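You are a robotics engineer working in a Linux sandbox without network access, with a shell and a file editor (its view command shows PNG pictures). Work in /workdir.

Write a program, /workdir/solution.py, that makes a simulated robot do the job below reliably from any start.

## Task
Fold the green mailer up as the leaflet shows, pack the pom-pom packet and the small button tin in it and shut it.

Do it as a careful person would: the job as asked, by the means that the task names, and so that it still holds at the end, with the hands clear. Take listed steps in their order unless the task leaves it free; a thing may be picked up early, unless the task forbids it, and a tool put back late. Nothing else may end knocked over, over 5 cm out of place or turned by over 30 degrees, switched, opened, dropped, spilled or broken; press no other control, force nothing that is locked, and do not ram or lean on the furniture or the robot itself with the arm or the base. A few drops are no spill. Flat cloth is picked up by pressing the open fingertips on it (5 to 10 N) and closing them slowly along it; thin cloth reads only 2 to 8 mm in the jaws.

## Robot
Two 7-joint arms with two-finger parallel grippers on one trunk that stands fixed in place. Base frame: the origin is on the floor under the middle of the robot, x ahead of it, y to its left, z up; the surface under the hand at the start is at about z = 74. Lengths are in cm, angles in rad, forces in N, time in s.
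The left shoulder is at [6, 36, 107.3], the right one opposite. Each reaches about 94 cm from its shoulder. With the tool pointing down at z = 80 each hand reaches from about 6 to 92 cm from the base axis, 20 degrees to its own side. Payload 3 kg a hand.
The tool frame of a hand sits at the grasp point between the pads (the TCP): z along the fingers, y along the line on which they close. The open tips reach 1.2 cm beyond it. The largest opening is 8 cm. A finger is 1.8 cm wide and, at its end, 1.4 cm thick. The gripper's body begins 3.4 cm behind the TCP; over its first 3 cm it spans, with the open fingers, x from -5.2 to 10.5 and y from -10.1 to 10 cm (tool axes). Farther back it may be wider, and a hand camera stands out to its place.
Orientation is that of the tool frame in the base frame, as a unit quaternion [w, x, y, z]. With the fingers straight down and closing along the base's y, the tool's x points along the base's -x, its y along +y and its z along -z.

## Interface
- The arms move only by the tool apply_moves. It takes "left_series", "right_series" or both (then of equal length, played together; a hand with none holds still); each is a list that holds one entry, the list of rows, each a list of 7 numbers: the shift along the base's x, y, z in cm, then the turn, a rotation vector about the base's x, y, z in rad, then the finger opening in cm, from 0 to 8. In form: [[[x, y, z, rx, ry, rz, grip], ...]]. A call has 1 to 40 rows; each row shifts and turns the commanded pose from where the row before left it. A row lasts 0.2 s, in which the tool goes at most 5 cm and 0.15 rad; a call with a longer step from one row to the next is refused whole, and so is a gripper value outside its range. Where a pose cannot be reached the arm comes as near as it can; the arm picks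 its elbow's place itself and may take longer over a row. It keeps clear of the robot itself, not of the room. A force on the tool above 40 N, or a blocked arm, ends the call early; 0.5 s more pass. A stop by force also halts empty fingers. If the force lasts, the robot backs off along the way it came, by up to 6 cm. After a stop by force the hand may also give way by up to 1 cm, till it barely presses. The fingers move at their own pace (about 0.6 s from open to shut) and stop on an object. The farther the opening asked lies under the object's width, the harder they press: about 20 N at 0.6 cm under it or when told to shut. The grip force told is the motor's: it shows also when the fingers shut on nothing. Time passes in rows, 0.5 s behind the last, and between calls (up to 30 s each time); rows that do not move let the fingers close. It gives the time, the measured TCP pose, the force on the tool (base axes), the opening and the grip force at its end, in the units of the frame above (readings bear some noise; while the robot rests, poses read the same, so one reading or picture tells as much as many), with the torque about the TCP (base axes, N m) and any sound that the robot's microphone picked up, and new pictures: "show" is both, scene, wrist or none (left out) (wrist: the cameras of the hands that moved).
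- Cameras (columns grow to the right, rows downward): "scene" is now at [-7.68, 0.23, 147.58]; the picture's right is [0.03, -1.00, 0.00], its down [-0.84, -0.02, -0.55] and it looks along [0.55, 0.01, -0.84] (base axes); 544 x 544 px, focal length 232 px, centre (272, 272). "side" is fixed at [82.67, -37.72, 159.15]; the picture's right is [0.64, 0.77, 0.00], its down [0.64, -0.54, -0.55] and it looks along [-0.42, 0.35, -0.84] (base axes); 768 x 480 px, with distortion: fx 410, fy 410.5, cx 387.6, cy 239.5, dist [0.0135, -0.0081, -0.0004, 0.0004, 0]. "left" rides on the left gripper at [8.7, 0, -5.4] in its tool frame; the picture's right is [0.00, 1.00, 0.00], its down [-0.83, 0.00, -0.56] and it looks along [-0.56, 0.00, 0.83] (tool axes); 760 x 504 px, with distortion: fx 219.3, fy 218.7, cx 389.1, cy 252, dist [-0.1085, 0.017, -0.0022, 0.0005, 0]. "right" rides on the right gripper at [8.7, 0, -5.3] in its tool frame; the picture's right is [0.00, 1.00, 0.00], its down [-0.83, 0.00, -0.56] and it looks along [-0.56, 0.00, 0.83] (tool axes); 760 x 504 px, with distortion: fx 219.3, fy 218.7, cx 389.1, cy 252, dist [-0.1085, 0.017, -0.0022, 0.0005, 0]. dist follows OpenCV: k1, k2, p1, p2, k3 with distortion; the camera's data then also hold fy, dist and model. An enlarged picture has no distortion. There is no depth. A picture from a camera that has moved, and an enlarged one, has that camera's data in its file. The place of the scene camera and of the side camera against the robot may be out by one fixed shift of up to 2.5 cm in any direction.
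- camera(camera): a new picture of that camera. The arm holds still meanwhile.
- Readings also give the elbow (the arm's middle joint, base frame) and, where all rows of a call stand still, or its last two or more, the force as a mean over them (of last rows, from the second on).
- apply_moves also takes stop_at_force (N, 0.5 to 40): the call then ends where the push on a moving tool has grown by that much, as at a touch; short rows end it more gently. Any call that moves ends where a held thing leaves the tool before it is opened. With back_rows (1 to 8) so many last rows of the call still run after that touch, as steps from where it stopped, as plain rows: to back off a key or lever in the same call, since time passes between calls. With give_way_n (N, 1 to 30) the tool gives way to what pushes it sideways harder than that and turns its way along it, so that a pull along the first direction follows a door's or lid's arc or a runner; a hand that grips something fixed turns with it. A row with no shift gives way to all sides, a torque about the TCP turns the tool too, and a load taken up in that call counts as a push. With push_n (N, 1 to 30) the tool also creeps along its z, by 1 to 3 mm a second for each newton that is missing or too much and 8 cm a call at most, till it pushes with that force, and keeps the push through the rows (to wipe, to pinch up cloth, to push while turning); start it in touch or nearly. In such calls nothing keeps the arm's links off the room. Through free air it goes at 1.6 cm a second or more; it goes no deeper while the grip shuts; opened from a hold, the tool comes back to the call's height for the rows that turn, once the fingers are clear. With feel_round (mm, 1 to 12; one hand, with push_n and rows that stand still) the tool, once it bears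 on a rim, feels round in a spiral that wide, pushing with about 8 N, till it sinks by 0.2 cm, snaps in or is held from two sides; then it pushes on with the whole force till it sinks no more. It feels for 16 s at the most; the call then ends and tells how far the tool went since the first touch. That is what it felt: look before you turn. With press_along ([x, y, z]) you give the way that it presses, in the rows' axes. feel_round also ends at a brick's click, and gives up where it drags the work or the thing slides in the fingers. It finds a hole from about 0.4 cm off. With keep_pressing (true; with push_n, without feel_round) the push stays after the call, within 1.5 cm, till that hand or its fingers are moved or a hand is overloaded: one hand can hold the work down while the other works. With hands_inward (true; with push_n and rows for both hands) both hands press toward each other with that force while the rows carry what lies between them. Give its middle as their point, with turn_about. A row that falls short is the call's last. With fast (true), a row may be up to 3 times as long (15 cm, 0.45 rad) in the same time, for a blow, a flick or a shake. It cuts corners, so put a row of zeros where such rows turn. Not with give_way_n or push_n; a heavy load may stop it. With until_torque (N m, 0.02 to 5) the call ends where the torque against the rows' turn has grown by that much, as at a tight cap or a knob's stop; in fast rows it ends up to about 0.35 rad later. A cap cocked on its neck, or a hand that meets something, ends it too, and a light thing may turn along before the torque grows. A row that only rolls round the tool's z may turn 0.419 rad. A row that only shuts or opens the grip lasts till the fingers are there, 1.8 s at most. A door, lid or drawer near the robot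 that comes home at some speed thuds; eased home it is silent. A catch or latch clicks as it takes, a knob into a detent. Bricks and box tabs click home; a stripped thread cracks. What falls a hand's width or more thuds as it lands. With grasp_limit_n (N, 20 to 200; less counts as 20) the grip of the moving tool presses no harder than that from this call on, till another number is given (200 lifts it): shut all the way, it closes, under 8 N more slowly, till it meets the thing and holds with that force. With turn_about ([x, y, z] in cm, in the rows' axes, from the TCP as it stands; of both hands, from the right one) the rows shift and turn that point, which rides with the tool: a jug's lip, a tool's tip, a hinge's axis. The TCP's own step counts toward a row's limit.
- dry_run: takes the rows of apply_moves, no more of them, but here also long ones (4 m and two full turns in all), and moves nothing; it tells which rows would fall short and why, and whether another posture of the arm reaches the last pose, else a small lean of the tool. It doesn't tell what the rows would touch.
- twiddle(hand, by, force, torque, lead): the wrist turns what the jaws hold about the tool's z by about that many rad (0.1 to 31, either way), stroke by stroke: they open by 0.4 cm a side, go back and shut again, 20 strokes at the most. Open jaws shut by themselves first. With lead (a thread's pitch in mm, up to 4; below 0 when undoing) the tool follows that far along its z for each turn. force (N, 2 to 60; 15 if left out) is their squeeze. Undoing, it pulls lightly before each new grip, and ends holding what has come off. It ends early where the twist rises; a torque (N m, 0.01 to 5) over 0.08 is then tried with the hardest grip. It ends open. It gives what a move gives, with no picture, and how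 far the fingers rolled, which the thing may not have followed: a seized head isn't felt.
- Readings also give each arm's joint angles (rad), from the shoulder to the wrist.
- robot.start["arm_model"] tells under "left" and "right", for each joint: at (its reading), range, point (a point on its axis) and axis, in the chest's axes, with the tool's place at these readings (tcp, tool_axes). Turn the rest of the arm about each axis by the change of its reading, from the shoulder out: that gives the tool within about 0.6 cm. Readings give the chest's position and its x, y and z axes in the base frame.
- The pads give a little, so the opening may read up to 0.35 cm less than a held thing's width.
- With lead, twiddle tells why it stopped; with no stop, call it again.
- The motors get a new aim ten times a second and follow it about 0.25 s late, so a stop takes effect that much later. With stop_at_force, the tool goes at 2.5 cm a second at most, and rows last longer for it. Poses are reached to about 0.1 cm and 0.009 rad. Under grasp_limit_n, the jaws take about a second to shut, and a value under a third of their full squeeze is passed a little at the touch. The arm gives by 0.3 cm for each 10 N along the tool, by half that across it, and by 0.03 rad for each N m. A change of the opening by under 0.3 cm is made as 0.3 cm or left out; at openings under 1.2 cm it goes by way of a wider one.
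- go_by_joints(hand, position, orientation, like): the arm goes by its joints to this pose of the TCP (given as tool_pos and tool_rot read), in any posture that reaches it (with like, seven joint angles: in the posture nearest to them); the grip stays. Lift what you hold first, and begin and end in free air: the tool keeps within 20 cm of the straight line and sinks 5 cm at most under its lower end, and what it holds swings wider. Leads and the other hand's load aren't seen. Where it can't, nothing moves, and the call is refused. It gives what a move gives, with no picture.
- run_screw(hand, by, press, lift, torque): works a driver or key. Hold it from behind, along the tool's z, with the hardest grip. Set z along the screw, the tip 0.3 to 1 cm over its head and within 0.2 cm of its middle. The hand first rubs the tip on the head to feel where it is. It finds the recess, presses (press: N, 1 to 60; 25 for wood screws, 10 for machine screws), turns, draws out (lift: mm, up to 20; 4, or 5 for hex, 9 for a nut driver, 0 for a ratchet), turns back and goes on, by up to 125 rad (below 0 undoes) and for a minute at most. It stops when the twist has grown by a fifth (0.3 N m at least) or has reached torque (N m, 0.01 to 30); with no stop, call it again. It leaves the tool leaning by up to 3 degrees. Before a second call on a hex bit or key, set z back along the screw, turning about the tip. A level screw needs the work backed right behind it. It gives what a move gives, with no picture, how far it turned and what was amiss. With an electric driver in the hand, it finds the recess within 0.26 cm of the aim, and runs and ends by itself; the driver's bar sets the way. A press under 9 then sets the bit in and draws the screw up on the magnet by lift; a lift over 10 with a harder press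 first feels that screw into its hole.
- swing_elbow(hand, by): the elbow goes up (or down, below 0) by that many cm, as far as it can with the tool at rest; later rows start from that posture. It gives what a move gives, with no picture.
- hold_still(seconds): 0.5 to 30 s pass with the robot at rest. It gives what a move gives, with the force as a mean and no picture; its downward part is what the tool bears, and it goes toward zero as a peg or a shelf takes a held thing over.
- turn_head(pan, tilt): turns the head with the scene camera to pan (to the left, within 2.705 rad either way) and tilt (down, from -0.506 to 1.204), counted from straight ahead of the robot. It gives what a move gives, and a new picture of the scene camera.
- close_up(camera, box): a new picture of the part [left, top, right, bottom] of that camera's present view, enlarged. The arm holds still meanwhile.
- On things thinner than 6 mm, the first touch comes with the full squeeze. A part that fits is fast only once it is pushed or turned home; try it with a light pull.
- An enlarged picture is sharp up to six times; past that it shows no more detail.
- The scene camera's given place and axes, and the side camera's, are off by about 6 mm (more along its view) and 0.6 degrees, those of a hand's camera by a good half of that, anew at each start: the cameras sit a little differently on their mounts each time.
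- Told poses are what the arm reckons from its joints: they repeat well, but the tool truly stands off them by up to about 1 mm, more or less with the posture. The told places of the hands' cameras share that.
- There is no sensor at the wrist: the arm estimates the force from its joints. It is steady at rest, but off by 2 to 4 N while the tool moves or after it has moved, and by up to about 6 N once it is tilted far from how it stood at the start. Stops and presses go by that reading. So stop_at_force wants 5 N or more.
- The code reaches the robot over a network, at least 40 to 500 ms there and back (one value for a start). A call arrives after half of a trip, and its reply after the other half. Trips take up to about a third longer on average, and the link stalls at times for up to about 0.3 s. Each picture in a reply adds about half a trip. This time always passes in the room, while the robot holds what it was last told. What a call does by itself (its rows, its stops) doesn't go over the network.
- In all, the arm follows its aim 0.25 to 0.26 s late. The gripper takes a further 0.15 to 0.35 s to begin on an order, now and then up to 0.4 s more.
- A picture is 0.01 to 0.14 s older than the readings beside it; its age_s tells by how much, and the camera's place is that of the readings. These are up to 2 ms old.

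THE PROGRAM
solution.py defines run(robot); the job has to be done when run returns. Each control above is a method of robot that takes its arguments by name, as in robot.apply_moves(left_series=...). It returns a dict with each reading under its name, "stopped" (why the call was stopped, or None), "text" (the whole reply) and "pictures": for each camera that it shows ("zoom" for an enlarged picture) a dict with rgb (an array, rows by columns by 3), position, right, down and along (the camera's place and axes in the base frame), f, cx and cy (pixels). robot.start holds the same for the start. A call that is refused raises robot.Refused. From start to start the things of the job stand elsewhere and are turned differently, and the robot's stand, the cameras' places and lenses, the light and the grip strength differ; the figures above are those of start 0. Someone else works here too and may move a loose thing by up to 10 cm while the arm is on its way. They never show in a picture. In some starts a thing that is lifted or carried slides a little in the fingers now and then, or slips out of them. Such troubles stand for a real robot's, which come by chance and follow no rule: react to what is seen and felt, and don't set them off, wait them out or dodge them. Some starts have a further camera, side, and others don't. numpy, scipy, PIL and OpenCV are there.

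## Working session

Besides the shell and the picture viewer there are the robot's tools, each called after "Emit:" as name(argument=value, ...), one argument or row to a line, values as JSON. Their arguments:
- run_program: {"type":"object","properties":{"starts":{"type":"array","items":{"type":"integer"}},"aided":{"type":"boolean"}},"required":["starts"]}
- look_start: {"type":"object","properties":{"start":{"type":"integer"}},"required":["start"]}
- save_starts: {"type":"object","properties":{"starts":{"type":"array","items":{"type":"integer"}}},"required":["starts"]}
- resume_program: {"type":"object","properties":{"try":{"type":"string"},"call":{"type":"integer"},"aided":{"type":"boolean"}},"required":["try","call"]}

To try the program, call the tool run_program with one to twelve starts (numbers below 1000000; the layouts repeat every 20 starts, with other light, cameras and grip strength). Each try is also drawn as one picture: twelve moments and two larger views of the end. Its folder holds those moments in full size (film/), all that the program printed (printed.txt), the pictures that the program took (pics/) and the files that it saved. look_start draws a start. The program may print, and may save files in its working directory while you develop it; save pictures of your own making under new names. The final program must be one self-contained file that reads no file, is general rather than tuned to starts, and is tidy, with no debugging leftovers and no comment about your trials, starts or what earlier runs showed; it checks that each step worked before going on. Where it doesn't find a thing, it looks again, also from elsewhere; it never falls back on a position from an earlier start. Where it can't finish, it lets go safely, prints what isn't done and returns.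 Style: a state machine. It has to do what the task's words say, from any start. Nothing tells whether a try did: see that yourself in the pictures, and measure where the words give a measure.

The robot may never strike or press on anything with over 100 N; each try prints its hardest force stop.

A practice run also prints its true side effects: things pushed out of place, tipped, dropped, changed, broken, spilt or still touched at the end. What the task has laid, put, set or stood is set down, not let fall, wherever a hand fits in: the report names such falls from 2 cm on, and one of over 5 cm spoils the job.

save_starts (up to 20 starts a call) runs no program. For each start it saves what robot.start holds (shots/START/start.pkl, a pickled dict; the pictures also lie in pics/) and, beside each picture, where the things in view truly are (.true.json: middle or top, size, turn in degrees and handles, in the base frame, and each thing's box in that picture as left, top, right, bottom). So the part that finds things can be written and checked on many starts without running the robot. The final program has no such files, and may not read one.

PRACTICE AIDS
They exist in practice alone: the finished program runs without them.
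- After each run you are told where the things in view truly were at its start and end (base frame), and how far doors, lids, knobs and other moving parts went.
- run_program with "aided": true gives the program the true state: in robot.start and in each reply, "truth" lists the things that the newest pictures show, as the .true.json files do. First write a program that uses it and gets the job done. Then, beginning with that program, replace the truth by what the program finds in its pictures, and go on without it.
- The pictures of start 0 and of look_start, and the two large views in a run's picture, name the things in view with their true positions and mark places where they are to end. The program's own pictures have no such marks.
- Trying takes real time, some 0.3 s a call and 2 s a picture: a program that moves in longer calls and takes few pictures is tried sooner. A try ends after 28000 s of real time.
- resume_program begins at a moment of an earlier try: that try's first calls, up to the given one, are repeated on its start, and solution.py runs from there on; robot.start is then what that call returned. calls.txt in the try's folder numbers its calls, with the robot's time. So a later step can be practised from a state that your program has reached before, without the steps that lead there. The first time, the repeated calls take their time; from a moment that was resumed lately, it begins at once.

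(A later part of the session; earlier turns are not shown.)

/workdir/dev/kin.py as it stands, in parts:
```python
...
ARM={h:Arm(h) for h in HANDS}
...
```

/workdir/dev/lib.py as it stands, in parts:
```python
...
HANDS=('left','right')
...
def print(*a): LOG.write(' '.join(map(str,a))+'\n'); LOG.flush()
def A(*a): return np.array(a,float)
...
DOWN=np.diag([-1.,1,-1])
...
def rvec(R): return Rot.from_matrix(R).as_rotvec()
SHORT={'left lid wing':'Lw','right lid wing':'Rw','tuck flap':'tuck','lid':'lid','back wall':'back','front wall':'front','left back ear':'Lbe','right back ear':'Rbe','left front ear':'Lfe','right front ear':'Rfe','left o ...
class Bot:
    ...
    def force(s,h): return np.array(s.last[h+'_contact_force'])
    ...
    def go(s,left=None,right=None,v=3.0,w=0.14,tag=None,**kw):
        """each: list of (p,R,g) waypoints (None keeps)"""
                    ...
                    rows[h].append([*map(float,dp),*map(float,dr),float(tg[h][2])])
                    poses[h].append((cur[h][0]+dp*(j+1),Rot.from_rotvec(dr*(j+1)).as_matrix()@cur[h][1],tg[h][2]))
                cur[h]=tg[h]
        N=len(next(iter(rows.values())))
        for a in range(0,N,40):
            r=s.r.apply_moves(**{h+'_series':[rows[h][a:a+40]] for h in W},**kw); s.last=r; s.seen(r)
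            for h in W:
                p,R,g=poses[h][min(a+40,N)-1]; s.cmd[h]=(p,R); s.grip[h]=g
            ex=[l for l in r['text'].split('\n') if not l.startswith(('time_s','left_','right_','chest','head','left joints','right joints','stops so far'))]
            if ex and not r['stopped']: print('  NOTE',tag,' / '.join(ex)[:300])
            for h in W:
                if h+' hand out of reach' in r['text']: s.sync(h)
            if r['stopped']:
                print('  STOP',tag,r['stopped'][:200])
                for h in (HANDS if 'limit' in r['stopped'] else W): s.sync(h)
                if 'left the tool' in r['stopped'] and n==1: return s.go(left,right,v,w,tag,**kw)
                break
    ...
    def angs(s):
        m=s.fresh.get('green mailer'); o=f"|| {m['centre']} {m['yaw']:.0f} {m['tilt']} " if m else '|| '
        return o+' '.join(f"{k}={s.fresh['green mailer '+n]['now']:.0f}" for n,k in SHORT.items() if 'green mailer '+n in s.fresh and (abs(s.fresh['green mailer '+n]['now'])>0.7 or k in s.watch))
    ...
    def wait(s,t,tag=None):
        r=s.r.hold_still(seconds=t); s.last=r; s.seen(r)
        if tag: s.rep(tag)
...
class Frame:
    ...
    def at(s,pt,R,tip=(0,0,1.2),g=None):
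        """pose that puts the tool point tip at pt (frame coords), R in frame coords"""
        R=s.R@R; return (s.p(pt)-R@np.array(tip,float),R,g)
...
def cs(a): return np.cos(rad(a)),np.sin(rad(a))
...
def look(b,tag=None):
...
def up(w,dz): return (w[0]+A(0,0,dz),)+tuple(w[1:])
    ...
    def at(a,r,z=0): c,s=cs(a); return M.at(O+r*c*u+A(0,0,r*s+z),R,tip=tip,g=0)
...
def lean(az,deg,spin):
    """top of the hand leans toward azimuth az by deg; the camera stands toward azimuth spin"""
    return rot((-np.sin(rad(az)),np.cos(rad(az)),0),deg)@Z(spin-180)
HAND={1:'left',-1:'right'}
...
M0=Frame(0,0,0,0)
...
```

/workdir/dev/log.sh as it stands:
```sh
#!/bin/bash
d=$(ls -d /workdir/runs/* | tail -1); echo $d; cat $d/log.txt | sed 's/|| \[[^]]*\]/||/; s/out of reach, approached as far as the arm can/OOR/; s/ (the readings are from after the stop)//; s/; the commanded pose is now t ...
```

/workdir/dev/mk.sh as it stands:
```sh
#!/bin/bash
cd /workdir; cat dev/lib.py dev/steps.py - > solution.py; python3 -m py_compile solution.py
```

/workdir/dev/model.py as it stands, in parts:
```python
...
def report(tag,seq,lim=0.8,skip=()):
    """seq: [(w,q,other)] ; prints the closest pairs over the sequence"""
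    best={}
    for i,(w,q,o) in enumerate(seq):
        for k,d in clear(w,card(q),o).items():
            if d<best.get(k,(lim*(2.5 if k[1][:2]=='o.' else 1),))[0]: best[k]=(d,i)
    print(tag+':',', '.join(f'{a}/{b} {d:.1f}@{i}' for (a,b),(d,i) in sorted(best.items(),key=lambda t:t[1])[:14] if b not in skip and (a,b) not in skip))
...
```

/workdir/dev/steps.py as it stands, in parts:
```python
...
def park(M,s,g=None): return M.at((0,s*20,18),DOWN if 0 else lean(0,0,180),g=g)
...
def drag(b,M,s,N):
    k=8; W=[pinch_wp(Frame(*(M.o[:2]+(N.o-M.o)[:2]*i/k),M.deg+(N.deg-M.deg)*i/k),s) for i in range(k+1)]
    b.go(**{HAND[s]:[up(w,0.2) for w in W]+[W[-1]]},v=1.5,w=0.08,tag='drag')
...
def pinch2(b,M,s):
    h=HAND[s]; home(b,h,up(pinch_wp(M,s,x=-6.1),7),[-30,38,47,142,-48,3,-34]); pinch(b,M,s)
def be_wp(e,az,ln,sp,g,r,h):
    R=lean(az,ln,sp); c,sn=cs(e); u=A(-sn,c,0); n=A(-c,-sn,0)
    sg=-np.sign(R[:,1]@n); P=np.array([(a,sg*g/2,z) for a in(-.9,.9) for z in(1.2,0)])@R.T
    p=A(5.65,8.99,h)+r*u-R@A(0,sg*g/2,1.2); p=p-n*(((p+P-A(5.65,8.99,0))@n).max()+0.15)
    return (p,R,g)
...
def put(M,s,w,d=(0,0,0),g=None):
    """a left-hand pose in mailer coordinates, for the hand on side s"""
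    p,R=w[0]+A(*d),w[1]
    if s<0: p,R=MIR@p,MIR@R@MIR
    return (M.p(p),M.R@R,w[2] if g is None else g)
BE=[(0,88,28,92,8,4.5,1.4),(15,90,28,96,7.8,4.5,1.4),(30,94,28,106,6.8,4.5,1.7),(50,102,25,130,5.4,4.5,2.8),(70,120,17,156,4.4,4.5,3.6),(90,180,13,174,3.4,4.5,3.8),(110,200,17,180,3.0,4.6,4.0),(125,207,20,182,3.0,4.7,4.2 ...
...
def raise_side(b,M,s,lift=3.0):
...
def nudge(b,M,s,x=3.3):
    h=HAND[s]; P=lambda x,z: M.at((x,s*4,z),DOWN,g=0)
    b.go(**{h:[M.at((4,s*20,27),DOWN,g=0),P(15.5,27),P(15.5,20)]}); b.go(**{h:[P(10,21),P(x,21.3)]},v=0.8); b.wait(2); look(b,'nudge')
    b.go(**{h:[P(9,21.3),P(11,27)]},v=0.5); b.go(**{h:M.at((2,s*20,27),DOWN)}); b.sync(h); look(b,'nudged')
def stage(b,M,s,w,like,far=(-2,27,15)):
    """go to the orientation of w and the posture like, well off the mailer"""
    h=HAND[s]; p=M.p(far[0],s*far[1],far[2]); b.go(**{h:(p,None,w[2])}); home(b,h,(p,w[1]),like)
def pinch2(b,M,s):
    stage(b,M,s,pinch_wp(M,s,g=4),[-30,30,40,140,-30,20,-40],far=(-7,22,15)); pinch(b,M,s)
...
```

```bash
cd /workdir; dev/log.sh
```

```text
/workdir/runs/036_start15
<start> [48.73  0.  ] 0.3 || -90 0 Lbe=-1 Rbe=-1 Lfe=-4 Rfe=-4
[hold] t=200 |l ERR=[0.   0.   0.79] 0d F=-1,-0,25 || -90 0 Lbe=-1 Rbe=-1 Lfe=-4 Rfe=-4
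[120] t=208 |r F=1,1,-1 || -90 0 tuck=2 lid=12 back=112 front=83 Lbe=-1 Lfe=-4 Rfe=-4
[142] t=212 |r F=-2,2,8 || -90 0 tuck=1 lid=12 back=138 front=83 Lbe=-3 Rbe=-3 Lfe=-4
[held] t=222 |l ERR=[0.01 0.   0.79] 0d F=-0,-0,24 |r ERR=[0.32 0.06 0.56] 1d F=0,2,12 || -90 0 lid=4 back=152 front=74 Lbe=-43 Rbe=-43 Lfe=-4
<back done> [48.6  -0.01] 0.0 || -90 0 tuck=1 Lbe=-20 Rbe=-19 Lfe=-4 Rfe=-4
  NOTE None the right forearm leant on something, up to 16 N / hardest press of base, trunk or arm so far: 44 N
  NOTE None hardest press of base, trunk or arm so far: 44 N
  NOTE pinch hardest press of base, trunk or arm so far: 44 N
[pinch] t=248 |r ERR=[-2.92  6.11 -2.89] 20d F=-2,0,1 || -89 21 lid=9 back=82 front=36 Lbe=-19 Lfe=-2 Rfe=-2 Lo=1 Ro=1
  NOTE drag hardest press of base, trunk or arm so far: 44 N
[drag] t=251 |r ERR=[-2.9   6.18 -2.82] 20d F=-1,0,2 || -84 22 lid=9 back=81 front=40 Lbe=-19 Lfe=-2 Rfe=-2 Lo=1 Ro=1
  NOTE None hardest press of base, trunk or arm so far: 44 N
  NOTE None hardest press of base, trunk or arm so far: 44 N
<dragged> [48.6   0.98] 6.1 || -84 0 tuck=1 lid=9 Lbe=-19 Rbe=-19 Rfe=-2
  NOTE None hardest press of base, trunk or arm so far: 44 N
  NOTE None hardest press of base, trunk or arm so far: 44 N
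  NOTE None hardest press of base, trunk or arm so far: 44 N
  NOTE None hardest press of base, trunk or arm so far: 44 N
  NOTE None hardest press of base, trunk or arm so far: 44 N
  press [-3.  0. 12.] [-3.  0. 12.] [-1.  0. 15.] moved [-0.09 -0.02 -0.49]
  NOTE None hardest press of base, trunk or arm so far: 44 N
  NOTE None hardest press of base, trunk or arm so far: 44 N
  NOTE be30 hardest press of base, trunk or arm so far: 44 N
[be30] t=278 |r F=0,-1,-1 || -85 1 back=85 Lbe=-19 Rbe=30 Lfe=-2 Rfe=-2
  NOTE None hardest press of base, trunk or arm so far: 44 N
  NOTE None hardest press of base, trunk or arm so far: 44 N
[be] t=290 |l ERR=[0.09 0.01 0.49] 0d F=-0,0,16 |r F=-1,1,1 || -85 1 lid=9 back=76 front=59 Lbe=-19 Rbe=130 Lfe=-2 Rfe=-2
  NOTE None hardest press of base, trunk or arm so far: 44 N
  NOTE None hardest press of base, trunk or arm so far: 44 N
  NOTE None hardest press of base, trunk or arm so far: 44 N
  NOTE fe20 hardest press of base, trunk or arm so far: 44 N
[fe20] t=304 |r F=-3,-0,-2 || -84 0 front=79 Lbe=-19 Rbe=76 Lfe=-2 Rfe=26
  NOTE None hardest press of base, trunk or arm so far: 44 N
[fe] t=314 |l ERR=[0.11 0.01 0.49] 0d F=-0,0,16 |r F=0,-0,-1 || -84 0 lid=9 back=76 front=69 Lbe=-19 Rbe=76 Lfe=-2 Rfe=136
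  NOTE None hardest press of base, trunk or arm so far: 44 N
  NOTE ears done hardest press of base, trunk or arm so far: 44 N
[ears done] t=319 |r F=-1,0,0 || -84 0 Lbe=-19 Rbe=76 Lfe=-2 Rfe=79
  NOTE None hardest press of base, trunk or arm so far: 44 N
  NOTE None hardest press of base, trunk or arm so far: 44 N
<r> [48.67  1.  ] 5.8 || -84 0 Lbe=-19 Rbe=76 Lfe=-2 Rfe=79
  NOTE None hardest press of base, trunk or arm so far: 44 N
  NOTE None hardest press of base, trunk or arm so far: 44 N
  NOTE None hardest press of base, trunk or arm so far: 44 N
  NOTE None hardest press of base, trunk or arm so far: 44 N
  NOTE None hardest press of base, trunk or arm so far: 44 N
  NOTE None hardest press of base, trunk or arm so far: 44 N
  press [-2. -2. 10.] [-3. -2. 13.] [-0. -2. 13.] moved [-0.08 -0.05 -0.56]
  NOTE None hardest press of base, trunk or arm so far: 44 N
  NOTE None hardest press of base, trunk or arm so far: 44 N
  NOTE be30 hardest press of base, trunk or arm so far: 44 N
[be30] t=346 |l F=1,1,-0 || -84 1 back=85 Lbe=30 Rbe=76 Lfe=-2 Rfe=79
  NOTE None hardest press of base, trunk or arm so far: 44 N
  NOTE None hardest press of base, trunk or arm so far: 44 N
[be] t=358 |l F=-0,2,-0 |r ERR=[0.11 0.07 0.54] 0d F=-2,-0,16 || -84 1 lid=9 back=75 front=69 Lbe=129 Rbe=76 Lfe=-2 Rfe=79 Ro=1
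  NOTE None hardest press of base, trunk or arm so far: 44 N
  NOTE None hardest press of base, trunk or arm so far: 44 N
  NOTE None hardest press of base, trunk or arm so far: 44 N
  NOTE fe20 hardest press of base, trunk or arm so far: 44 N
[fe20] t=374 |l F=-3,-0,-1 || -84 0 front=79 Lbe=74 Rbe=76 Lfe=24 Rfe=79
  NOTE None hardest press of base, trunk or arm so far: 44 N
[fe] t=384 |l F=0,1,-1 |r ERR=[0.15 0.06 0.54] 0d F=-1,0,16 || -84 0 lid=9 back=75 front=68 Lbe=74 Rbe=76 Lfe=137 Rfe=79
  NOTE None hardest press of base, trunk or arm so far: 44 N
  NOTE ears done hardest press of base, trunk or arm so far: 44 N
[ears done] t=388 |l F=0,-1,-1 || -84 0 Lbe=74 Rbe=76 Lfe=80 Rfe=79
  NOTE None hardest press of base, trunk or arm so far: 44 N
  NOTE None hardest press of base, trunk or arm so far: 44 N
<ears> [48.77  1.  ] 5.8 || -84 0 Lbe=74 Rbe=76 Lfe=80 Rfe=79
```

View /workdir/runs/036_start15/film.png

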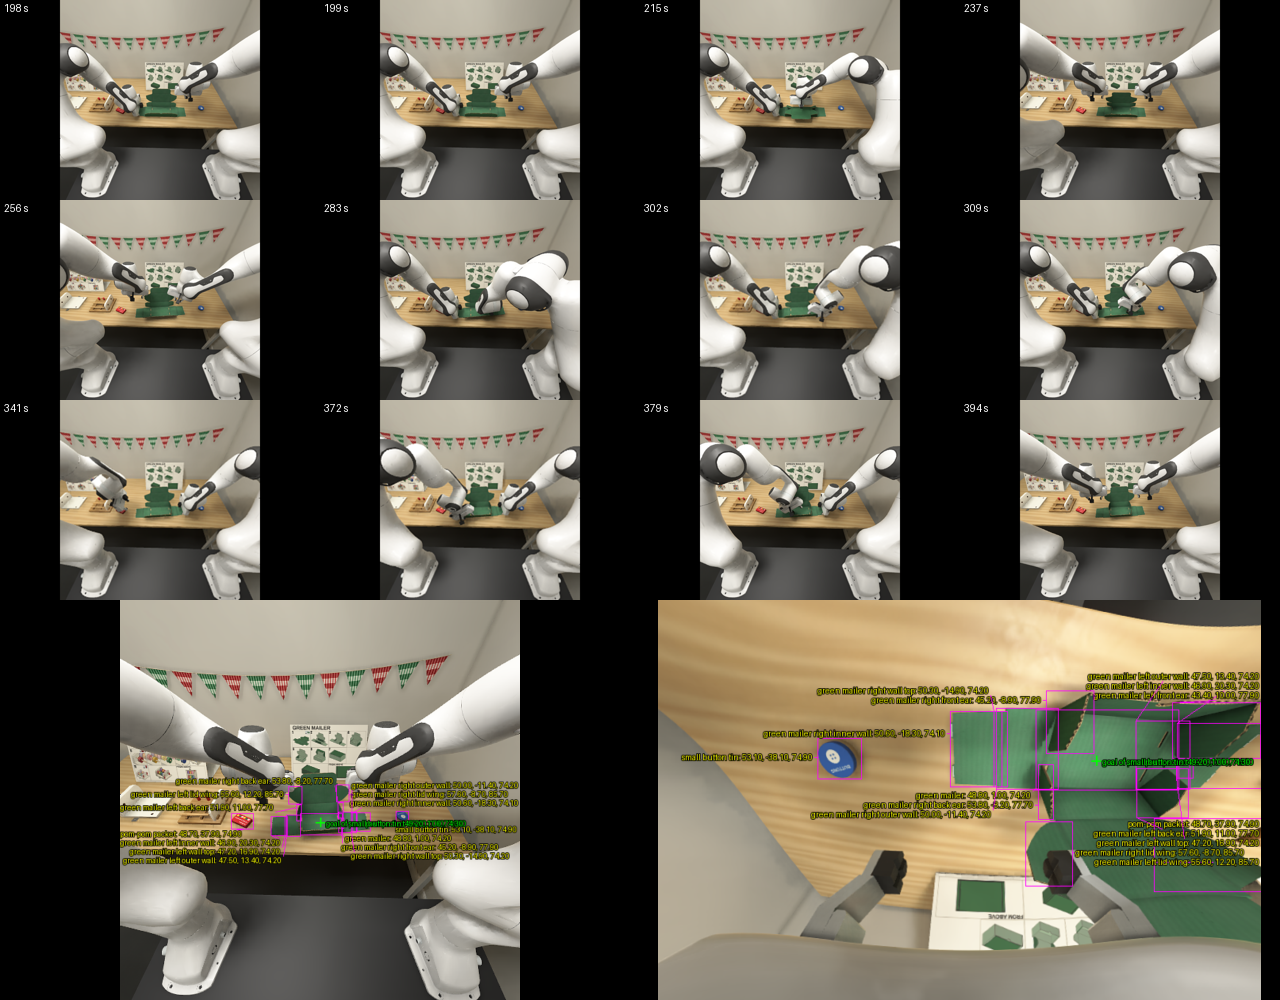

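```bash
cd /workdir
python3 - <<'E'
import pickle,numpy as np,json
s=pickle.load(open('shots/15/start.pkl','rb'))
for j in s['arm_model']['left']['joints'] if 'joints' in s['arm_model']['left'] else []: print(np.degrees(j['range']).round())
t=json.load(open([f for f in __import__('glob').glob('shots/15/pics/*scene.true.json')][0]))
for x in (t if isinstance(t,list) else t.get('things',t)):
    if 'back ear' in x['name'] or 'inside' in x['name']: print(x)
E
cat dev/model.py; tail -5 runs/036_start15/calls.txt | cut -c1-150
```

```text
{'name': 'green mailer inside', 'top': [48.4, -4.8, 74.3], 'size': [14.2, 8.6], 'yaw': -71.0}
{'name': 'green mailer left back ear', 'centre': [52.5, 8.7, 74.1], 'handles': [[51.4, 10.4, 74.1]], 'moves': 'turns', 'axis': [0.94, 0.33, 0.0], 'pivot': [53.5, 6.4, 74.1], 'now': 0.0, 'shut_open': [90.0, 0.0], 'box': [242, 287, 260, 302]}
{'name': 'green mailer right back ear', 'centre': [60.0, -13.0, 74.1], 'handles': [[60.3, -15.0, 74.1]], 'moves': 'turns', 'axis': [-0.94, -0.33, 0.0], 'pivot': [59.4, -10.6, 74.1], 'now': 0.0, 'shut_open': [90.0, 0.0], 'box': [301, 275, 319, 287]}
import sys; sys.path.insert(0,'/workdir/dev')
from lib import *
import builtins; print=builtins.print
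def mir(P,sx=1,sy=1): return [(x*sx,y*sy) for x,y in P]
def sym(P): return P+mir(P[::-1],1,-1)
EAR=[(11.7,8.99),(11.55,11.85),(10.1,14.25),(6.45,14.25),(6.0,13.9),(5.95,8.99)]
WING=[(22.4,8.2),(20.5,13.65),(17.0,13.65),(16.1,13.1),(14.4,11.9),(13.4,10.9),(12.8,10.0),(12.35,8.9),(12.3,8.2)]
PAN={'base':(None,None,None,sym([(-5.65,9.25),(5.65,9.25)])),
 'front':('base',(-5.65,0),(-1,0),sym([(-11.87,9.1),(-5.65,9.1)])),
 'back':('base',(5.65,0),(1,0),sym([(5.65,9.1),(11.95,9.1)])),
 'lid':('back',(11.95,0),(1,0),sym([(11.95,8.35),(22.92,8.35)])),
 'tuck':('lid',(22.92,0),(1,0),sym([(22.92,7.8),(26.4,7.8),(27.9,7.2),(28.62,5.6)]))}
for n,s in (('L',1),('R',-1)):
    PAN[n+'fe']=('front',(0,8.99*s),(0,s),mir(EAR,-1,s)); PAN[n+'be']=('back',(0,8.99*s),(0,s),mir(EAR,1,s))
    PAN[n+'w']=('lid',(0,8.2*s),(0,s),mir(WING,1,s))
    PAN[n+'o']=('base',(0,9.32*s),(0,s),mir([(-5.85,9.32),(-5.85,15.63),(5.85,15.63),(5.85,9.32)],1,s))
    PAN[n+'t']=(n+'o',(0,15.63*s),(0,s),mir([(-5.85,15.63),(-5.85,16.31),(5.85,16.31),(5.85,15.63)],1,s))
    PAN[n+'i']=(n+'t',(0,16.31*s),(0,s),mir([(-5.4,16.31),(-5.1,22.5),(5.1,22.5),(5.4,16.31)],1,s))
def frames(q):
    T={}
    for n,(par,o,u,_) in PAN.items():
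        if par is None: T[n]=(np.eye(3),A(0,0,0.15)); continue
        R=rot((u[1],-u[0],0),q.get(n,0)); o=A(*o,0); Rp,tp=T[par]; T[n]=(Rp@R,tp+Rp@(o-R@o))
    return T
def samples(P,d=0.4):
    P=np.array(P,np.float32); lo,hi=P.min(0),P.max(0)
    G=np.stack(np.meshgrid(np.arange(lo[0],hi[0],d),np.arange(lo[1],hi[1],d)),-1).reshape(-1,2)
    G=[g for g in G if cv2.pointPolygonTest(P,(float(g[0]),float(g[1])),False)>=0]
    for a,c in zip(P,np.roll(P,-1,0)): G+=list(np.linspace(a,c,int(np.linalg.norm(a-c)/0.2)+2))
    G=np.array(G); return np.c_[G,G[:,0]*0]
SAM={n:samples(v[3]) for n,v in PAN.items()}
def box(x,y,z): return (A(np.mean(x),np.mean(y),np.mean(z)),A(np.ptp(x),np.ptp(y),np.ptp(z))/2,np.eye(3))
def hand(g):
    H={}
    for n,s in(('+',1),('-',-1)):
        H['tip'+n]=box((-.9,.9),(s*g/2,s*(g/2+1.45)),(-.7,1.2))
        H['fin'+n]=(A(0,s*(g/2+1.35),-1.3),A(.95,.65,1.2),rot('x',s*30))
        H['fb'+n]=box((-1.05,1.05),(s*g/2,s*(g/2+2.65)),(-3.6,-2.2))
    H['body']=box((-2.2,2.2),(-10.1,10.1),(-6,-3.4)); H['body2']=box((-3.2,3.2),(-10.2,10.2),(-10.3,-5.2))
    H['black']=box((-5.2,-3.2),(-1.8,1.8),(-8.5,-4)); H['cam']=(A(8.7,0,-5.4),A(1.4,1.4,1.4),rot('y',-34))
    H['stalk']=(A(5.5,0,-7.6),A(3,.6,.6),rot('y',-30)); H['l7']=box((-4,4),(-4,4),(-16,-10.3))
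    H['l7b']=(A(0,0,-13),A(4,4,2.8),rot('z',45)); H['grip']=(A(-4.3,-4.3,-13.5),A(3.2,2.2,2),rot('z',45))
    H['l6']=box((-4.6,4.6),(-4.6,4.6),(-26,-16))
    return H
def sdf(B,P):
    c,h,R=B; d=np.abs((P-c)@R)-h; return np.linalg.norm(np.maximum(d,0),axis=1)+np.minimum(d.max(1),0)
def bpts(B,d=0.8):
    c,h,R=B; G=np.stack(np.meshgrid(*[np.linspace(-a,a,max(2,int(2*a/d)+1)) for a in h]),-1).reshape(-1,3)
    G=G[(np.abs(np.abs(G)-h)<1e-6).any(1)]; return c+G@R.T
def card(q):
    T=frames(q); return {n:SAM[n]@T[n][0].T+T[n][1] for n in PAN}
def clear(w,C,other=None):
    """w=(tcp,R,g) in M coordinates -> {(handpart,thing):distance}"""
    p,R,g=w; H=hand(g); out={}
    for n,P in C.items():
        L=(P-p)@R
        for k,B in H.items(): out[k,n]=sdf(B,L).min()-0.15
    for k,B in H.items():
        c,h,Rb=B; out[k,'table']=(p+R@c)[2]-np.abs((R@Rb)[2])@h
    if other is not None:
        for n,B in hand(other[2]).items():
            L=(bpts(B)@other[1].T+other[0]-p)@R
            for k,B2 in H.items(): out[k,'o.'+n]=sdf(B2,L).min()
    return out
def report(tag,seq,lim=0.8,skip=()):
    """seq: [(w,q,other)] ; prints the closest pairs over the sequence"""
    best={}
    for i,(w,q,o) in enumerate(seq):
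        for k,d in clear(w,card(q),o).items():
            if d<best.get(k,(lim*(2.5 if k[1][:2]=='o.' else 1),))[0]: best[k]=(d,i)
    print(tag+':',', '.join(f'{a}/{b} {d:.1f}@{i}' for (a,b),(d,i) in sorted(best.items(),key=lambda t:t[1])[:14] if b not in skip and (a,b) not in skip))
M0=Frame(0,0,0,0)
def draw(items,name='/tmp/s.png',views=((200,35),(270,0),(180,0),(180,89)),S=11,W=480):
    rows=[]
    for ws,q in items:
        r=[]
        for az,el in views:
            d=A(np.cos(rad(az))*np.cos(rad(el)),np.sin(rad(az))*np.cos(rad(el)),np.sin(rad(el))); x=np.cross(A(0,0,1),d); x/=np.linalg.norm(x); y=np.cross(x,d)
            im=np.full((W*3//4,W,3),255,np.uint8); F=[]; T=frames(q)
            for n,v in PAN.items(): F.append((np.c_[v[3],np.zeros(len(v[3]))]@T[n][0].T+T[n][1],(120,200,120)))
            for w,col in zip(ws,((255,170,150),(150,170,255))):
                for c,h,R in hand(w[2]).values():
                    for a in range(3):
                        for s in(-1,1):
                            e=np.roll(np.array([(s,-1,-1),(s,1,-1),(s,1,1),(s,-1,1)]),a,1)*h; F.append(((c+e@R.T)@w[1].T+w[0],col))
            for P,col in sorted(F,key=lambda f:f[0].mean(0)@d):
                uv=np.int32(np.c_[(P-A(0,0,8))@x,(P-A(0,0,8))@y]*S+(W/2,W*3/8)); cv2.fillPoly(im,[uv],col); cv2.polylines(im,[uv],True,(0,0,0),1,cv2.LINE_AA)
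            r.append(im)
        rows.append(np.hstack(r))
    cv2.imwrite(name,np.vstack(rows))
168 386.2 s apply_moves
169 388.5 s apply_moves
170 389.8 s apply_moves
171 393.6 s apply_moves
172 393.8 s camera
```

```bash
cd /workdir; cat dev/kin.py; cat dev/py; ls runs | tail -8; grep -n "go_by" runs/036_start15/calls.txt | cut -c1-260 | tail -9
```

```text
import sys,pickle; sys.path.insert(0,'/workdir/dev')
from model import *
AM=pickle.load(open('/workdir/shots/17/start.pkl','rb'))['arm_model']
class Arm:
    def __init__(s,h):
        m=AM[h]; s.at=np.array(m['at']); s.lim=np.array(m['range']); s.P=np.array(m['point'])+A(0,0,107.3); s.ax=np.array(m['axis']); s.tcp=np.array(m['tcp'])+A(0,0,107.3); s.R=np.array(m['tool_axes']).T; s.h=h
    def fk(s,q):
        R=np.eye(3); t=np.zeros(3); P=[];X=[]
        for i in range(7):
            P.append(R@s.P[i]+t); X.append(R@s.ax[i]); r=Rot.from_rotvec(s.ax[i]*(q[i]-s.at[i])).as_matrix(); t=t+R@(s.P[i]-r@s.P[i]); R=R@r
        p=R@s.tcp+t; P=np.array(P); X=np.array(X)
        return p,R@s.R,np.r_[np.cross(X,p-P).T,X.T*30],P
    def ik(s,p,R,q,pull=0,n=60):
        q=np.array(q,float); mid=s.lim.mean(1); half=np.ptp(s.lim,axis=1)/2
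        for i in range(n):
            p0,R0,J,_=s.fk(q); e=np.r_[p-p0,rvec(R@R0.T)*30]
            if np.linalg.norm(e)<0.02 and (not pull or i>25): break
            e*=min(1,8/max(1e-9,np.linalg.norm(e))); Ji=J.T@np.linalg.inv(J@J.T+np.eye(6)*1.0); u=(q-mid)/half
            g=-np.sign(u)*np.maximum(np.abs(u)-0.75,0)*1.0-pull*A(0,0,q[2],0,0,0,0)
            q=np.clip(q+Ji@e+(np.eye(7)-np.linalg.pinv(J)@J)@g*(i<n-10),s.lim[:,0],s.lim[:,1])
        return q,np.linalg.norm(e)
ARM={h:Arm(h) for h in HANDS}
def reach(tag,h,ws,places=((35,0),(45,0),(56,0))):
    """ws in M0 coordinates; prints worst joint margins"""
    a=ARM[h]; o=[]
    for x,y in places:
        off=A(x,y,74); q=A(0.7,0.3,0,2.2,0,0.8,0.7); worst=(999,); err=0
        for i,w in enumerate(ws):
            q,e=a.ik(w[0]+off,w[1],q,pull=0.5*(i==0),n=150 if i==0 else 40); err=max(err,e)
            m=np.degrees(np.minimum(q-a.lim[:,0],a.lim[:,1]-q)); worst=min(worst,(int(m.min()),int(m.argmin())+1,i,int(np.degrees(q[2]))))
        o.append(f"x{x}: m{worst[0]} j{worst[1]}@{worst[2]} q3={worst[3]}"+(f" ERR{err:.1f}" if err>0.1 else ''))
    print(' reach',tag,h,' | '.join(o))
def capsules(h,q):
    a=ARM[h]; p,R,J,P=a.fk(q); X=J[3:].T/30; s=1 if h=='right' else -1
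    W=P[4]; f=X[4]*s; y=X[5]; z=R[:,2]; F=P[6]
    if f@(W-P[3])<0: f=-f
    return {'fore':(W-f*38,W-f*24,6),'slim':(W-f*20+s*y*7,W-f*4+s*y*9.5,3),'disc':(W+s*y*3,W+s*y*8,4.8),'w6':(W-s*y*1,W+s*y*2,5),'w7':(F-z*4.5,F+z*6.5,4.5),'elb':(P[3]-X[3]*5,P[3]+X[3]*5,6)}
def cpts(c): return np.linspace(c[0],c[1],8)
def armgap(ql,qr,g=(0,0)):
    L=capsules('left',ql); Rr=capsules('right',qr); o={}
    for a,ca in L.items():
        for b,cb in Rr.items(): o[a,b]=np.linalg.norm(cpts(ca)[:,None]-cpts(cb),axis=2).min()-ca[2]-cb[2]
    for h,q,C,i in (('left',ql,Rr,0),('right',qr,L,1)):
        p,R=ARM[h].fk(q)[:2]; H=hand(g[i])
        for k in ('body2','cam','black','grip'):
            for b,cb in C.items(): o[(k,b) if i==0 else (b,k)]=sdf(H[k],(cpts(cb)-p)@R).min()-cb[2]
    return sorted((round(float(d),1),k) for k,d in o.items())
def posture(h,w,q1,place):
    """IK with joint 1 held at q1 (deg); best of some seeds"""
    a=ARM[h]; lim=a.lim.copy(); a.lim[0]=rad(q1)+A(-1e-3,1e-3); best=None; p=w[0]+A(*place,74)
    for q7 in(-2.2,0.3):
        q=A(rad(q1),0.7,rad(40-q1),2.2,0.5,0.6,q7)
        for i in range(70):
            p0,R0,J,_=a.fk(q); e=np.r_[p-p0,rvec(w[1]@R0.T)*30]; n=np.linalg.norm(e)
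            if n<0.02: break
            J=J[:,1:]; q[1:]=np.clip(q[1:]+np.linalg.solve(J.T@J+np.eye(6),J.T@e*min(1,8/n)),lim[1:,0],lim[1:,1])
        if n<0.05: best=q; break
    a.lim[:]=lim; return best
def dense(ws,d=2,t=8):
    o=[ws[0]]
    for a,c in zip(ws,ws[1:]):
        r=rvec(c[1]@a[1].T); k=int(max(np.linalg.norm(c[0]-a[0])/d,np.degrees(np.linalg.norm(r))/t))+1
        o+=[(a[0]+(c[0]-a[0])*i/k,Rot.from_rotvec(r*i/k).as_matrix()@a[1])+tuple(c[2:]) for i in range(1,k+1)]
    return o
def follow(h,ws,q,place):
    a=ARM[h]; Q=[]; err=0
    for w in dense(ws):
        for i in range(25):
            p0,R0,J,_=a.fk(q); e=np.r_[w[0]+A(*place,74)-p0,rvec(w[1]@R0.T)*30]; n=np.linalg.norm(e)
            if n<0.02: break
            q=np.clip(q+J.T@np.linalg.solve(J@J.T+np.eye(6),e),a.lim[:,0],a.lim[:,1])
        Q.append(q); err=max(err,n)
    Q=np.array(Q); m=np.degrees(np.minimum(Q-a.lim[:,0],a.lim[:,1]-Q)); return Q,(int(m.min()),int(m.min(0).argmin())+1,round(float(err),1))
deg=lambda q:str([int(round(x)) for x in np.degrees(q)]).replace(' ','')
def scan(tag,h,ws,hold,place,q1s=(-30,-15,0,15,30),hq=(-30,-15,0,15)):
    o='left' if h=='right' else 'right'; print(tag)
    HQ=[(x,posture(o,hold,x,place)) for x in hq]; HQ=[(x,q) for x,q in HQ if q is not None]
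    print('  holder',*[deg(q) for x,q in HQ])
    for q1 in q1s:
        q=posture(h,ws[0],q1,place)
        if q is None: continue
        Q,m=follow(h,ws,q,place)
        g=[min(armgap(*((q,qo) if h=='left' else (qo,q)))[0] for q in Q[::-2]) for x,qo in HQ]
        print('  ',deg(Q[0]),'->',deg(Q[-1]),m,'gap',[x[0] for x in g],g[0][1] if g else '')
#!/bin/bash
cd /workdir; PYTHONPATH=/workdir/dev:$PYTHONPATH exec python3 "$@"
029_start15
030_start15
031_start15
032_start15
033_start15
034_start15
035_start15
036_start15
75:75 149.6 s go_by_joints
86:86 166.1 s go_by_joints
112:112 242.4 s go_by_joints
121:121 260.4 s go_by_joints
128:128 273.5 s go_by_joints
136:136 297.9 s go_by_joints
147:147 329.5 s go_by_joints
155:155 341.4 s go_by_joints
163:163 367.9 s go_by_joints
```

```bash
cd /workdir; python3 - <<'E'
import pickle,numpy as np
s=pickle.load(open('shots/15/start.pkl','rb'))
for h in('left','right'): print(np.degrees(s['arm_model'][h]['range']).round().tolist())
E
python3 - <<'E'
import re
s=open('/workdir/dev/lib.py').read()
s=s.replace("'stops so far'))]","'stops so far','hardest press'))]")
s=s.replace("""        m=s.fresh.get('green mailer'); o=""","""        for k,e,sg in (('back wall','back ear',1),('front wall','front ear',-1)):
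            ax=[A(*s.fresh[n]['axis'])*np.sign(s.fresh[n]['axis'][2]) for n in ('green mailer left '+e,'green mailer right '+e) if n in s.fresh]
            if ax and 'green mailer '+k not in s.fresh and abs(ax[0][2])>0.5 and 'green mailer' in s.T:
                c,sn=cs(s.T['green mailer']['yaw']+90); s.fresh['green mailer '+k+'~']=s.T['green mailer '+k+'~']={'now':np.degrees(np.arctan2(ax[0][2],sg*(ax[0][0]*c+ax[0][1]*sn)))}
        m=s.fresh.get('green mailer'); o=""")
s=s.replace("'front wall':'front',","'front wall':'front','back wall~':'back~','front wall~':'front~',")
open('/workdir/dev/lib.py','w').write(s)
E
cat > /tmp/t.py <<'E'
from kin import *
exec(open('/workdir/dev/steps.py').read())
q=dict(front=85,back=85,lid=9,Lbe=80,Rbe=80,Lfe=80,Rfe=80)
for name,w in (('palm',(A(-0.3,15,3.1),DOWN,0)),('palm9',(A(-0.3,10,3.1),DOWN,6))):
    report(name,[(w,q,None)],lim=1.0)
for ln in (0,10,20):
  for az in (180,135):
    w=M0.at((2.2,9,4.6),lean(az,ln,180),g=3); report(f'pinch be {az} {ln}',[(w,dict(q,back=78,Lbe=90),None)],lim=0.6)
E
dev/py /tmp/t.py
```

```text
palm: grip/Lw -1.7@0, grip/lid -0.7@0, grip/tuck -0.3@0, body/Lfe 0.4@0, body/Lbe 0.7@0, black/Lw 0.8@0, l7b/Lw 1.0@0
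palm9: grip/lid -1.7@0, grip/tuck -1.4@0, l7b/Lw 0.0@0, body/Lfe 0.4@0, grip/Lw 0.5@0, l6/tuck 0.6@0, black/Lbe 0.7@0, body/Lbe 0.7@0, black/Lw 0.8@0, black/lid 0.8@0
pinch be 180 0: grip/tuck -1.9@0, l7b/Lw -0.4@0, black/lid -0.4@0, black/Lw -0.4@0, grip/lid -0.1@0, l7b/lid 0.0@0, l7b/tuck 0.5@0
pinch be 135 0: grip/tuck -1.9@0, l7b/Lw -0.4@0, black/lid -0.4@0, black/Lw -0.4@0, grip/lid -0.1@0, l7b/lid 0.0@0, l7b/tuck 0.5@0
pinch be 180 10: grip/tuck -0.2@0
pinch be 135 10: grip/tuck -0.8@0, black/Lw 0.3@0, black/lid 0.3@0
pinch be 180 20: 
pinch be 135 20: 
```

```bash
cd /workdir; cat > /tmp/t.py <<'E'
from kin import *
exec(open('/workdir/dev/steps.py').read())
for h in HANDS: print(np.degrees(ARM[h].lim).round().tolist())
q=dict(front=90,back=90,lid=9,Lbe=90,Rbe=90,Lfe=90,Rfe=90,Ro=90,Rt=80,Ri=90)
for X in (-1.5,-2.5):
 for ln in (0,8,15):
  for y,z,g in ((-7.5,5.5,4.5),(-7.5,2.6,4.5),(-9,1.8,1.2)):
    report(f'roll X{X} ln{ln} {y} {z}',[(M0.at((X,y,z),lean(180,ln,180),g=g),q,None)],lim=0.8,skip=('Ro','Rt','Ri','Rfe','Rbe'))
E
dev/py /tmp/t.py 2>&1 | tr -s ' '; grep -n "back" runs/035_start15/log.txt | tail -22 | sed 's/|| \[[^]]*\]/||/' | cut -c1-200
```

```text
[[-164.0, 164.0], [-99.0, 99.0], [-164.0, 164.0], [6.0, 174.0], [-164.0, 164.0], [-33.0, 179.0], [-209.0, 119.0]]
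[[-164.0, 164.0], [-99.0, 99.0], [-164.0, 164.0], [6.0, 174.0], [-164.0, 164.0], [-33.0, 179.0], [-209.0, 119.0]]
roll X-1.5 ln0 -7.5 5.5: l7b/tuck -0.8@0, l7b/lid -0.3@0, l6/tuck -0.2@0, l7b/Rw 0.3@0, black/lid 0.4@0, black/Rw 0.4@0, l7/tuck 0.4@0
roll X-1.5 ln0 -7.5 2.6: grip/Rw -0.7@0, l7b/tuck -0.5@0, l7b/lid -0.3@0, l6/tuck -0.2@0, l7b/Rw 0.2@0
roll X-1.5 ln0 -9 1.8: grip/Rw -0.9@0, l6/tuck -0.2@0, l7b/Rw -0.2@0, l7b/lid 0.2@0
roll X-1.5 ln8 -7.5 5.5: 
roll X-1.5 ln8 -7.5 2.6: grip/Rw 0.5@0
roll X-1.5 ln8 -9 1.8: grip/Rw 0.3@0
roll X-1.5 ln15 -7.5 5.5: 
roll X-1.5 ln15 -7.5 2.6: body/front 0.7@0
roll X-1.5 ln15 -9 1.8: 
roll X-2.5 ln0 -7.5 5.5: l7b/tuck -0.0@0, l7b/lid 0.6@0, l6/tuck 0.8@0
roll X-2.5 ln0 -7.5 2.6: grip/Rw -0.5@0, l7b/tuck 0.3@0, l7b/lid 0.6@0, l6/tuck 0.8@0
roll X-2.5 ln0 -9 1.8: grip/Rw -0.6@0
roll X-2.5 ln8 -7.5 5.5: 
roll X-2.5 ln8 -7.5 2.6: body/front 0.4@0
roll X-2.5 ln8 -9 1.8: body/front 0.1@0
roll X-2.5 ln15 -7.5 5.5: 
roll X-2.5 ln15 -7.5 2.6: body/front -0.0@0
roll X-2.5 ln15 -9 1.8: body/front -0.5@0
10:[50] t=367 |r F=-1,-2,-1 || -89 0 back=74 front=89 Lbe=74 Rbe=74 Lfe=81 Rfe=84 Ro=38 Rt=11 Ri=10
13:<raised> [51.66  0.1 ] -0.2 || -90 0 back=72 front=90 Lbe=74 Lfe=81 Rfe=86 Ro=44 Rt=1 Ri=1
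14:[roll90] t=393 |l F=-0,0,5 g=0.27 |r ERR=[-0.3   0.08 -0.02] 0d F=0,1,2 || -90 0 back=72 front=90 Lbe=74 Rbe=95 Lfe=81 Rfe=89 Ro=88 Rt=65 Ri=25
15:[out] t=396 |r ERR=[-0.21  0.3   0.33] 1d F=-2,5,5 || -90 0 back=73 front=90 Lbe=74 Rbe=87 Lfe=81 Rfe=89 Ro=83 Rt=61 Ri=42
16:[press] t=398 |r ERR=[-0.18  0.23  0.28] 1d F=0,5,6 || -90 0 back=73 front=90 Lbe=74 Rbe=89 Lfe=81 Rfe=89 Ro=89 Rt=39 Ri=101
17:[in1] t=400 |r ERR=[-0.18  0.19  0.23] 1d F=-2,4,7 || -90 0 back=73 front=90 Lbe=74 Rbe=89 Lfe=81 Rfe=89 Ro=89 Rt=40 Ri=102
18:[in2] t=402 |r ERR=[-0.25  0.18  0.27] 1d F=-0,3,6 || -90 0 back=74 front=90 Lbe=74 Rbe=89 Lfe=81 Rfe=89 Ro=89 Rt=40 Ri=103
19:[in3] t=403 |r ERR=[-0.18  0.06  0.34] 1d F=0,-1,7 || -90 0 back=74 front=90 Lbe=74 Rbe=89 Lfe=81 Rfe=90 Ro=89 Rt=39 Ri=105
20:[up] t=406 |r ERR=[-0.26  0.02 -0.02] 0d F=-1,0,-1 || -90 0 back=74 front=90 Lbe=74 Rbe=87 Lfe=81 Rfe=89 Ro=83 Rt=39 Ri=66
21:[out] t=408 |r ERR=[-0.22  0.55  0.62] 1d F=0,12,10 g=5.77 || -90 0 back=74 front=90 Lbe=74 Rbe=81 Lfe=81 Rfe=88 Ro=67 Rt=31 Ri=80
23:[press] t=410 |r F=2,3,5 || -90 0 back=74 front=90 Lbe=74 Rbe=84 Lfe=81 Rfe=88 Ro=67 Rt=33 Ri=77
25:[in1] t=413 |r F=-0,0,6 || -90 0 back=74 front=90 Lbe=74 Rbe=83 Lfe=81 Rfe=88 Ro=69 Rt=36 Ri=74
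27:[in2] t=415 |r F=1,1,3 || -90 0 back=74 front=90 Lbe=74 Rbe=83 Lfe=81 Rfe=88 Ro=70 Rt=39 Ri=71
29:[in3] t=418 |r F=-2,-0,6 || -90 0 back=74 front=90 Lbe=74 Rbe=83 Lfe=81 Rfe=88 Ro=72 Rt=46 Ri=63
31:[g2.3] t=421 |r F=-2,-1,6 || -90 0 back=75 front=90 Lbe=74 Rbe=85 Lfe=81 Rfe=88 Ro=75 Rt=49 Ri=59
33:[g1.3] t=424 |r F=-2,-0,6 || -90 0 back=75 front=90 Lbe=74 Rbe=86 Lfe=81 Rfe=89 Ro=78 Rt=52 Ri=56
35:[z2.2] t=428 |r F=1,0,7 || -90 0 back=75 front=89 Lbe=74 Rbe=85 Lfe=81 Rfe=88 Ro=77 Rt=51 Ri=57
37:[z1.9] t=432 |r F=0,0,5 || -89 0 back=76 front=89 Lbe=74 Rbe=85 Lfe=81 Rfe=88 Ro=76 Rt=51 Ri=58
39:[z1.6] t=436 |r F=1,-0,6 || -89 0 back=76 front=89 Lbe=74 Rbe=85 Lfe=81 Rfe=88 Ro=76 Rt=50 Ri=58
41:[shut] t=441 |l F=-1,0,-1 g=0.27 |r F=-2,-0,7 g=1.36 || -89 0 back=76 front=89 Lbe=74 Rbe=88 Lfe=81 Rfe=88 Ro=75 Rt=52 Ri=57
43:[open] t=442 |r F=-2,1,8 || -89 1 back=76 front=89 Lbe=74 Rbe=84 Lfe=81 Rfe=88 Ro=71 Rt=47 Ri=62
44:<side done> [52.07  0.22] 1.0 || -89 0 lid=8 back=77 front=89 Lbe=74 Lfe=81 Rt=36 Ri=60
```

```bash
cd /workdir
cat >> dev/steps.py <<'E'
DEEP=[(70,120,17,156,4.4,4.5,3.6),(90,180,13,174,3.4,4.5,3.8),(110,200,15,180,3.0,4.5,4.0),(130,200,16,180,3.0,4.4,4.1),(150,195,17,180,3.0,4.3,4.2),(165,190,17,180,3.0,4.2,4.2),(175,190,17,180,3.0,4.2,4.2)]
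def deep(b,M,s):
    h=HAND[s]; K=[be_wp(*k) for k in DEEP]; P=lambda w,d=(0,0,0),g=None: put(M,s,w,d,g)
    stage(b,M,s,P(K[1]),[10,10,10,140,30,30,-20]); b.go(**{h:[P(K[1],(-0.5,3.2,6),g=6),P(K[1],(-0.5,3.2,0),g=6),P(K[1],(0,1.3,0),g=6)]}); b.go(**{h:P(K[1])},v=0.5)
    b.go(**{h:[P(k) for k in K[2:5]]},v=0.5,tag='150',show='scene'); b.go(**{h:P(K[5])},v=0.4,tag='165',show='scene'); b.go(**{h:P(K[6])},v=0.4,tag='175',show='scene'); b.wait(5,'held')
    b.go(**{h:[P(k) for k in K[5:0:-1]]+[P(K[1],g=4.5),P(K[1],(-1,0.5,6),g=4.5),park(M,s)]},v=1.2); look(b,'deep')
def roll_side(b,M,s,X=-0.7,ln=10):
    h=HAND[s]; R=lean(180,ln,180); g=4.5
    def P(y,z,g=g): return M.at((X,s*(y+g/2+1.45),z),R,g=g)
    def arc(a): c,sn=cs(a); return P(9.32+13.2*c+0.15*sn,13.2*sn-1.3)
    def roll(f,r):
        c,sn=cs(f); c2,s2=cs(f/2); return P(9.32-0.68*s2-r*sn+0.15*c,6.46+0.68*c2+r*c+0.15*sn)
    b.go(**{h:[up(arc(38),8),arc(38)]},v=2)
    b.go(**{h:[arc(a) for a in range(45,91,5)]},v=0.8,tag='90',show='scene')
    b.go(**{h:[roll(f,np.interp(f,(0,90),(5.1,4.9))) for f in range(10,51,10)]},v=0.6,tag='roll50',show='scene')
    b.go(**{h:[roll(f,np.interp(f,(0,90),(5.1,4.9))) for f in range(60,91,10)]},v=0.6,tag='roll90',show='scene')
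    b.go(**{h:[P(3.8,5.5),P(3.8,4),P(3.9,2.6)]},v=0.5,tag='down',show='scene')
    for gg in(3.3,2.3,1.3): b.go(**{h:M.at((X,s*(9.55-max(gg,1.1)/2),2.6),R,g=gg)},v=0.15,tag=f'g{gg}')
    for z in (2.3,2.0,1.8,1.6,1.4,1.2):
        b.go(**{h:M.at((X,s*9,z),R)},v=0.1,tag=f'z{z}')
        if b.force(h)[2]>22: break
    b.go(**{h:M.at((X,s*9,z),R,g=0.3)},show='both')
    b.wait(3,'shut'); b.go(**{h:M.at((X,s*9,z),R,g=3)},tag='open'); b.go(**{h:[M.at((X,s*9,10),R),park(M,s)]}); look(b,'side done')
E
cat > /tmp/t.py <<'E'
from kin import *
exec(open('/workdir/dev/steps.py').read())
for k,(e,bk) in zip(DEEP[1:],((90,78),(108,77),(124,75),(138,73),(146,70),(152,69))):
    report(str(k[0]),[(be_wp(*k),dict(front=78,back=bk,lid=9,Lbe=e,Lfe=80,Rbe=75,Rfe=80),None)],lim=0.7)
E
dev/py /tmp/t.py 2>&1 | tr -s ' '
dev/mk.sh <<'E'
def run(robot):
    b=Bot(robot); M=look(b,'start'); pinch2(b,M,1); N=Frame(51.5,0,0); drag(b,M,1,N); M=look(b,'dragged')
    nudge(b,M,-1); deep(b,M,-1); nudge(b,M,-1); raise_side(b,M,-1); nudge(b,M,-1); roll_side(b,M,-1)
E
```

```text
90: tip+/Lbe 0.0@0, fin+/Lbe 0.2@0
110: tip+/Lbe 0.1@0, fin+/Lbe 0.5@0
130: tip+/Lbe 0.2@0, cam/front 0.6@0
150: cam/front -0.1@0, tip+/Lbe 0.1@0
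165: cam/front -0.1@0, tip+/Lbe 0.0@0
175: tip+/Lbe -0.2@0, cam/front 0.3@0
```

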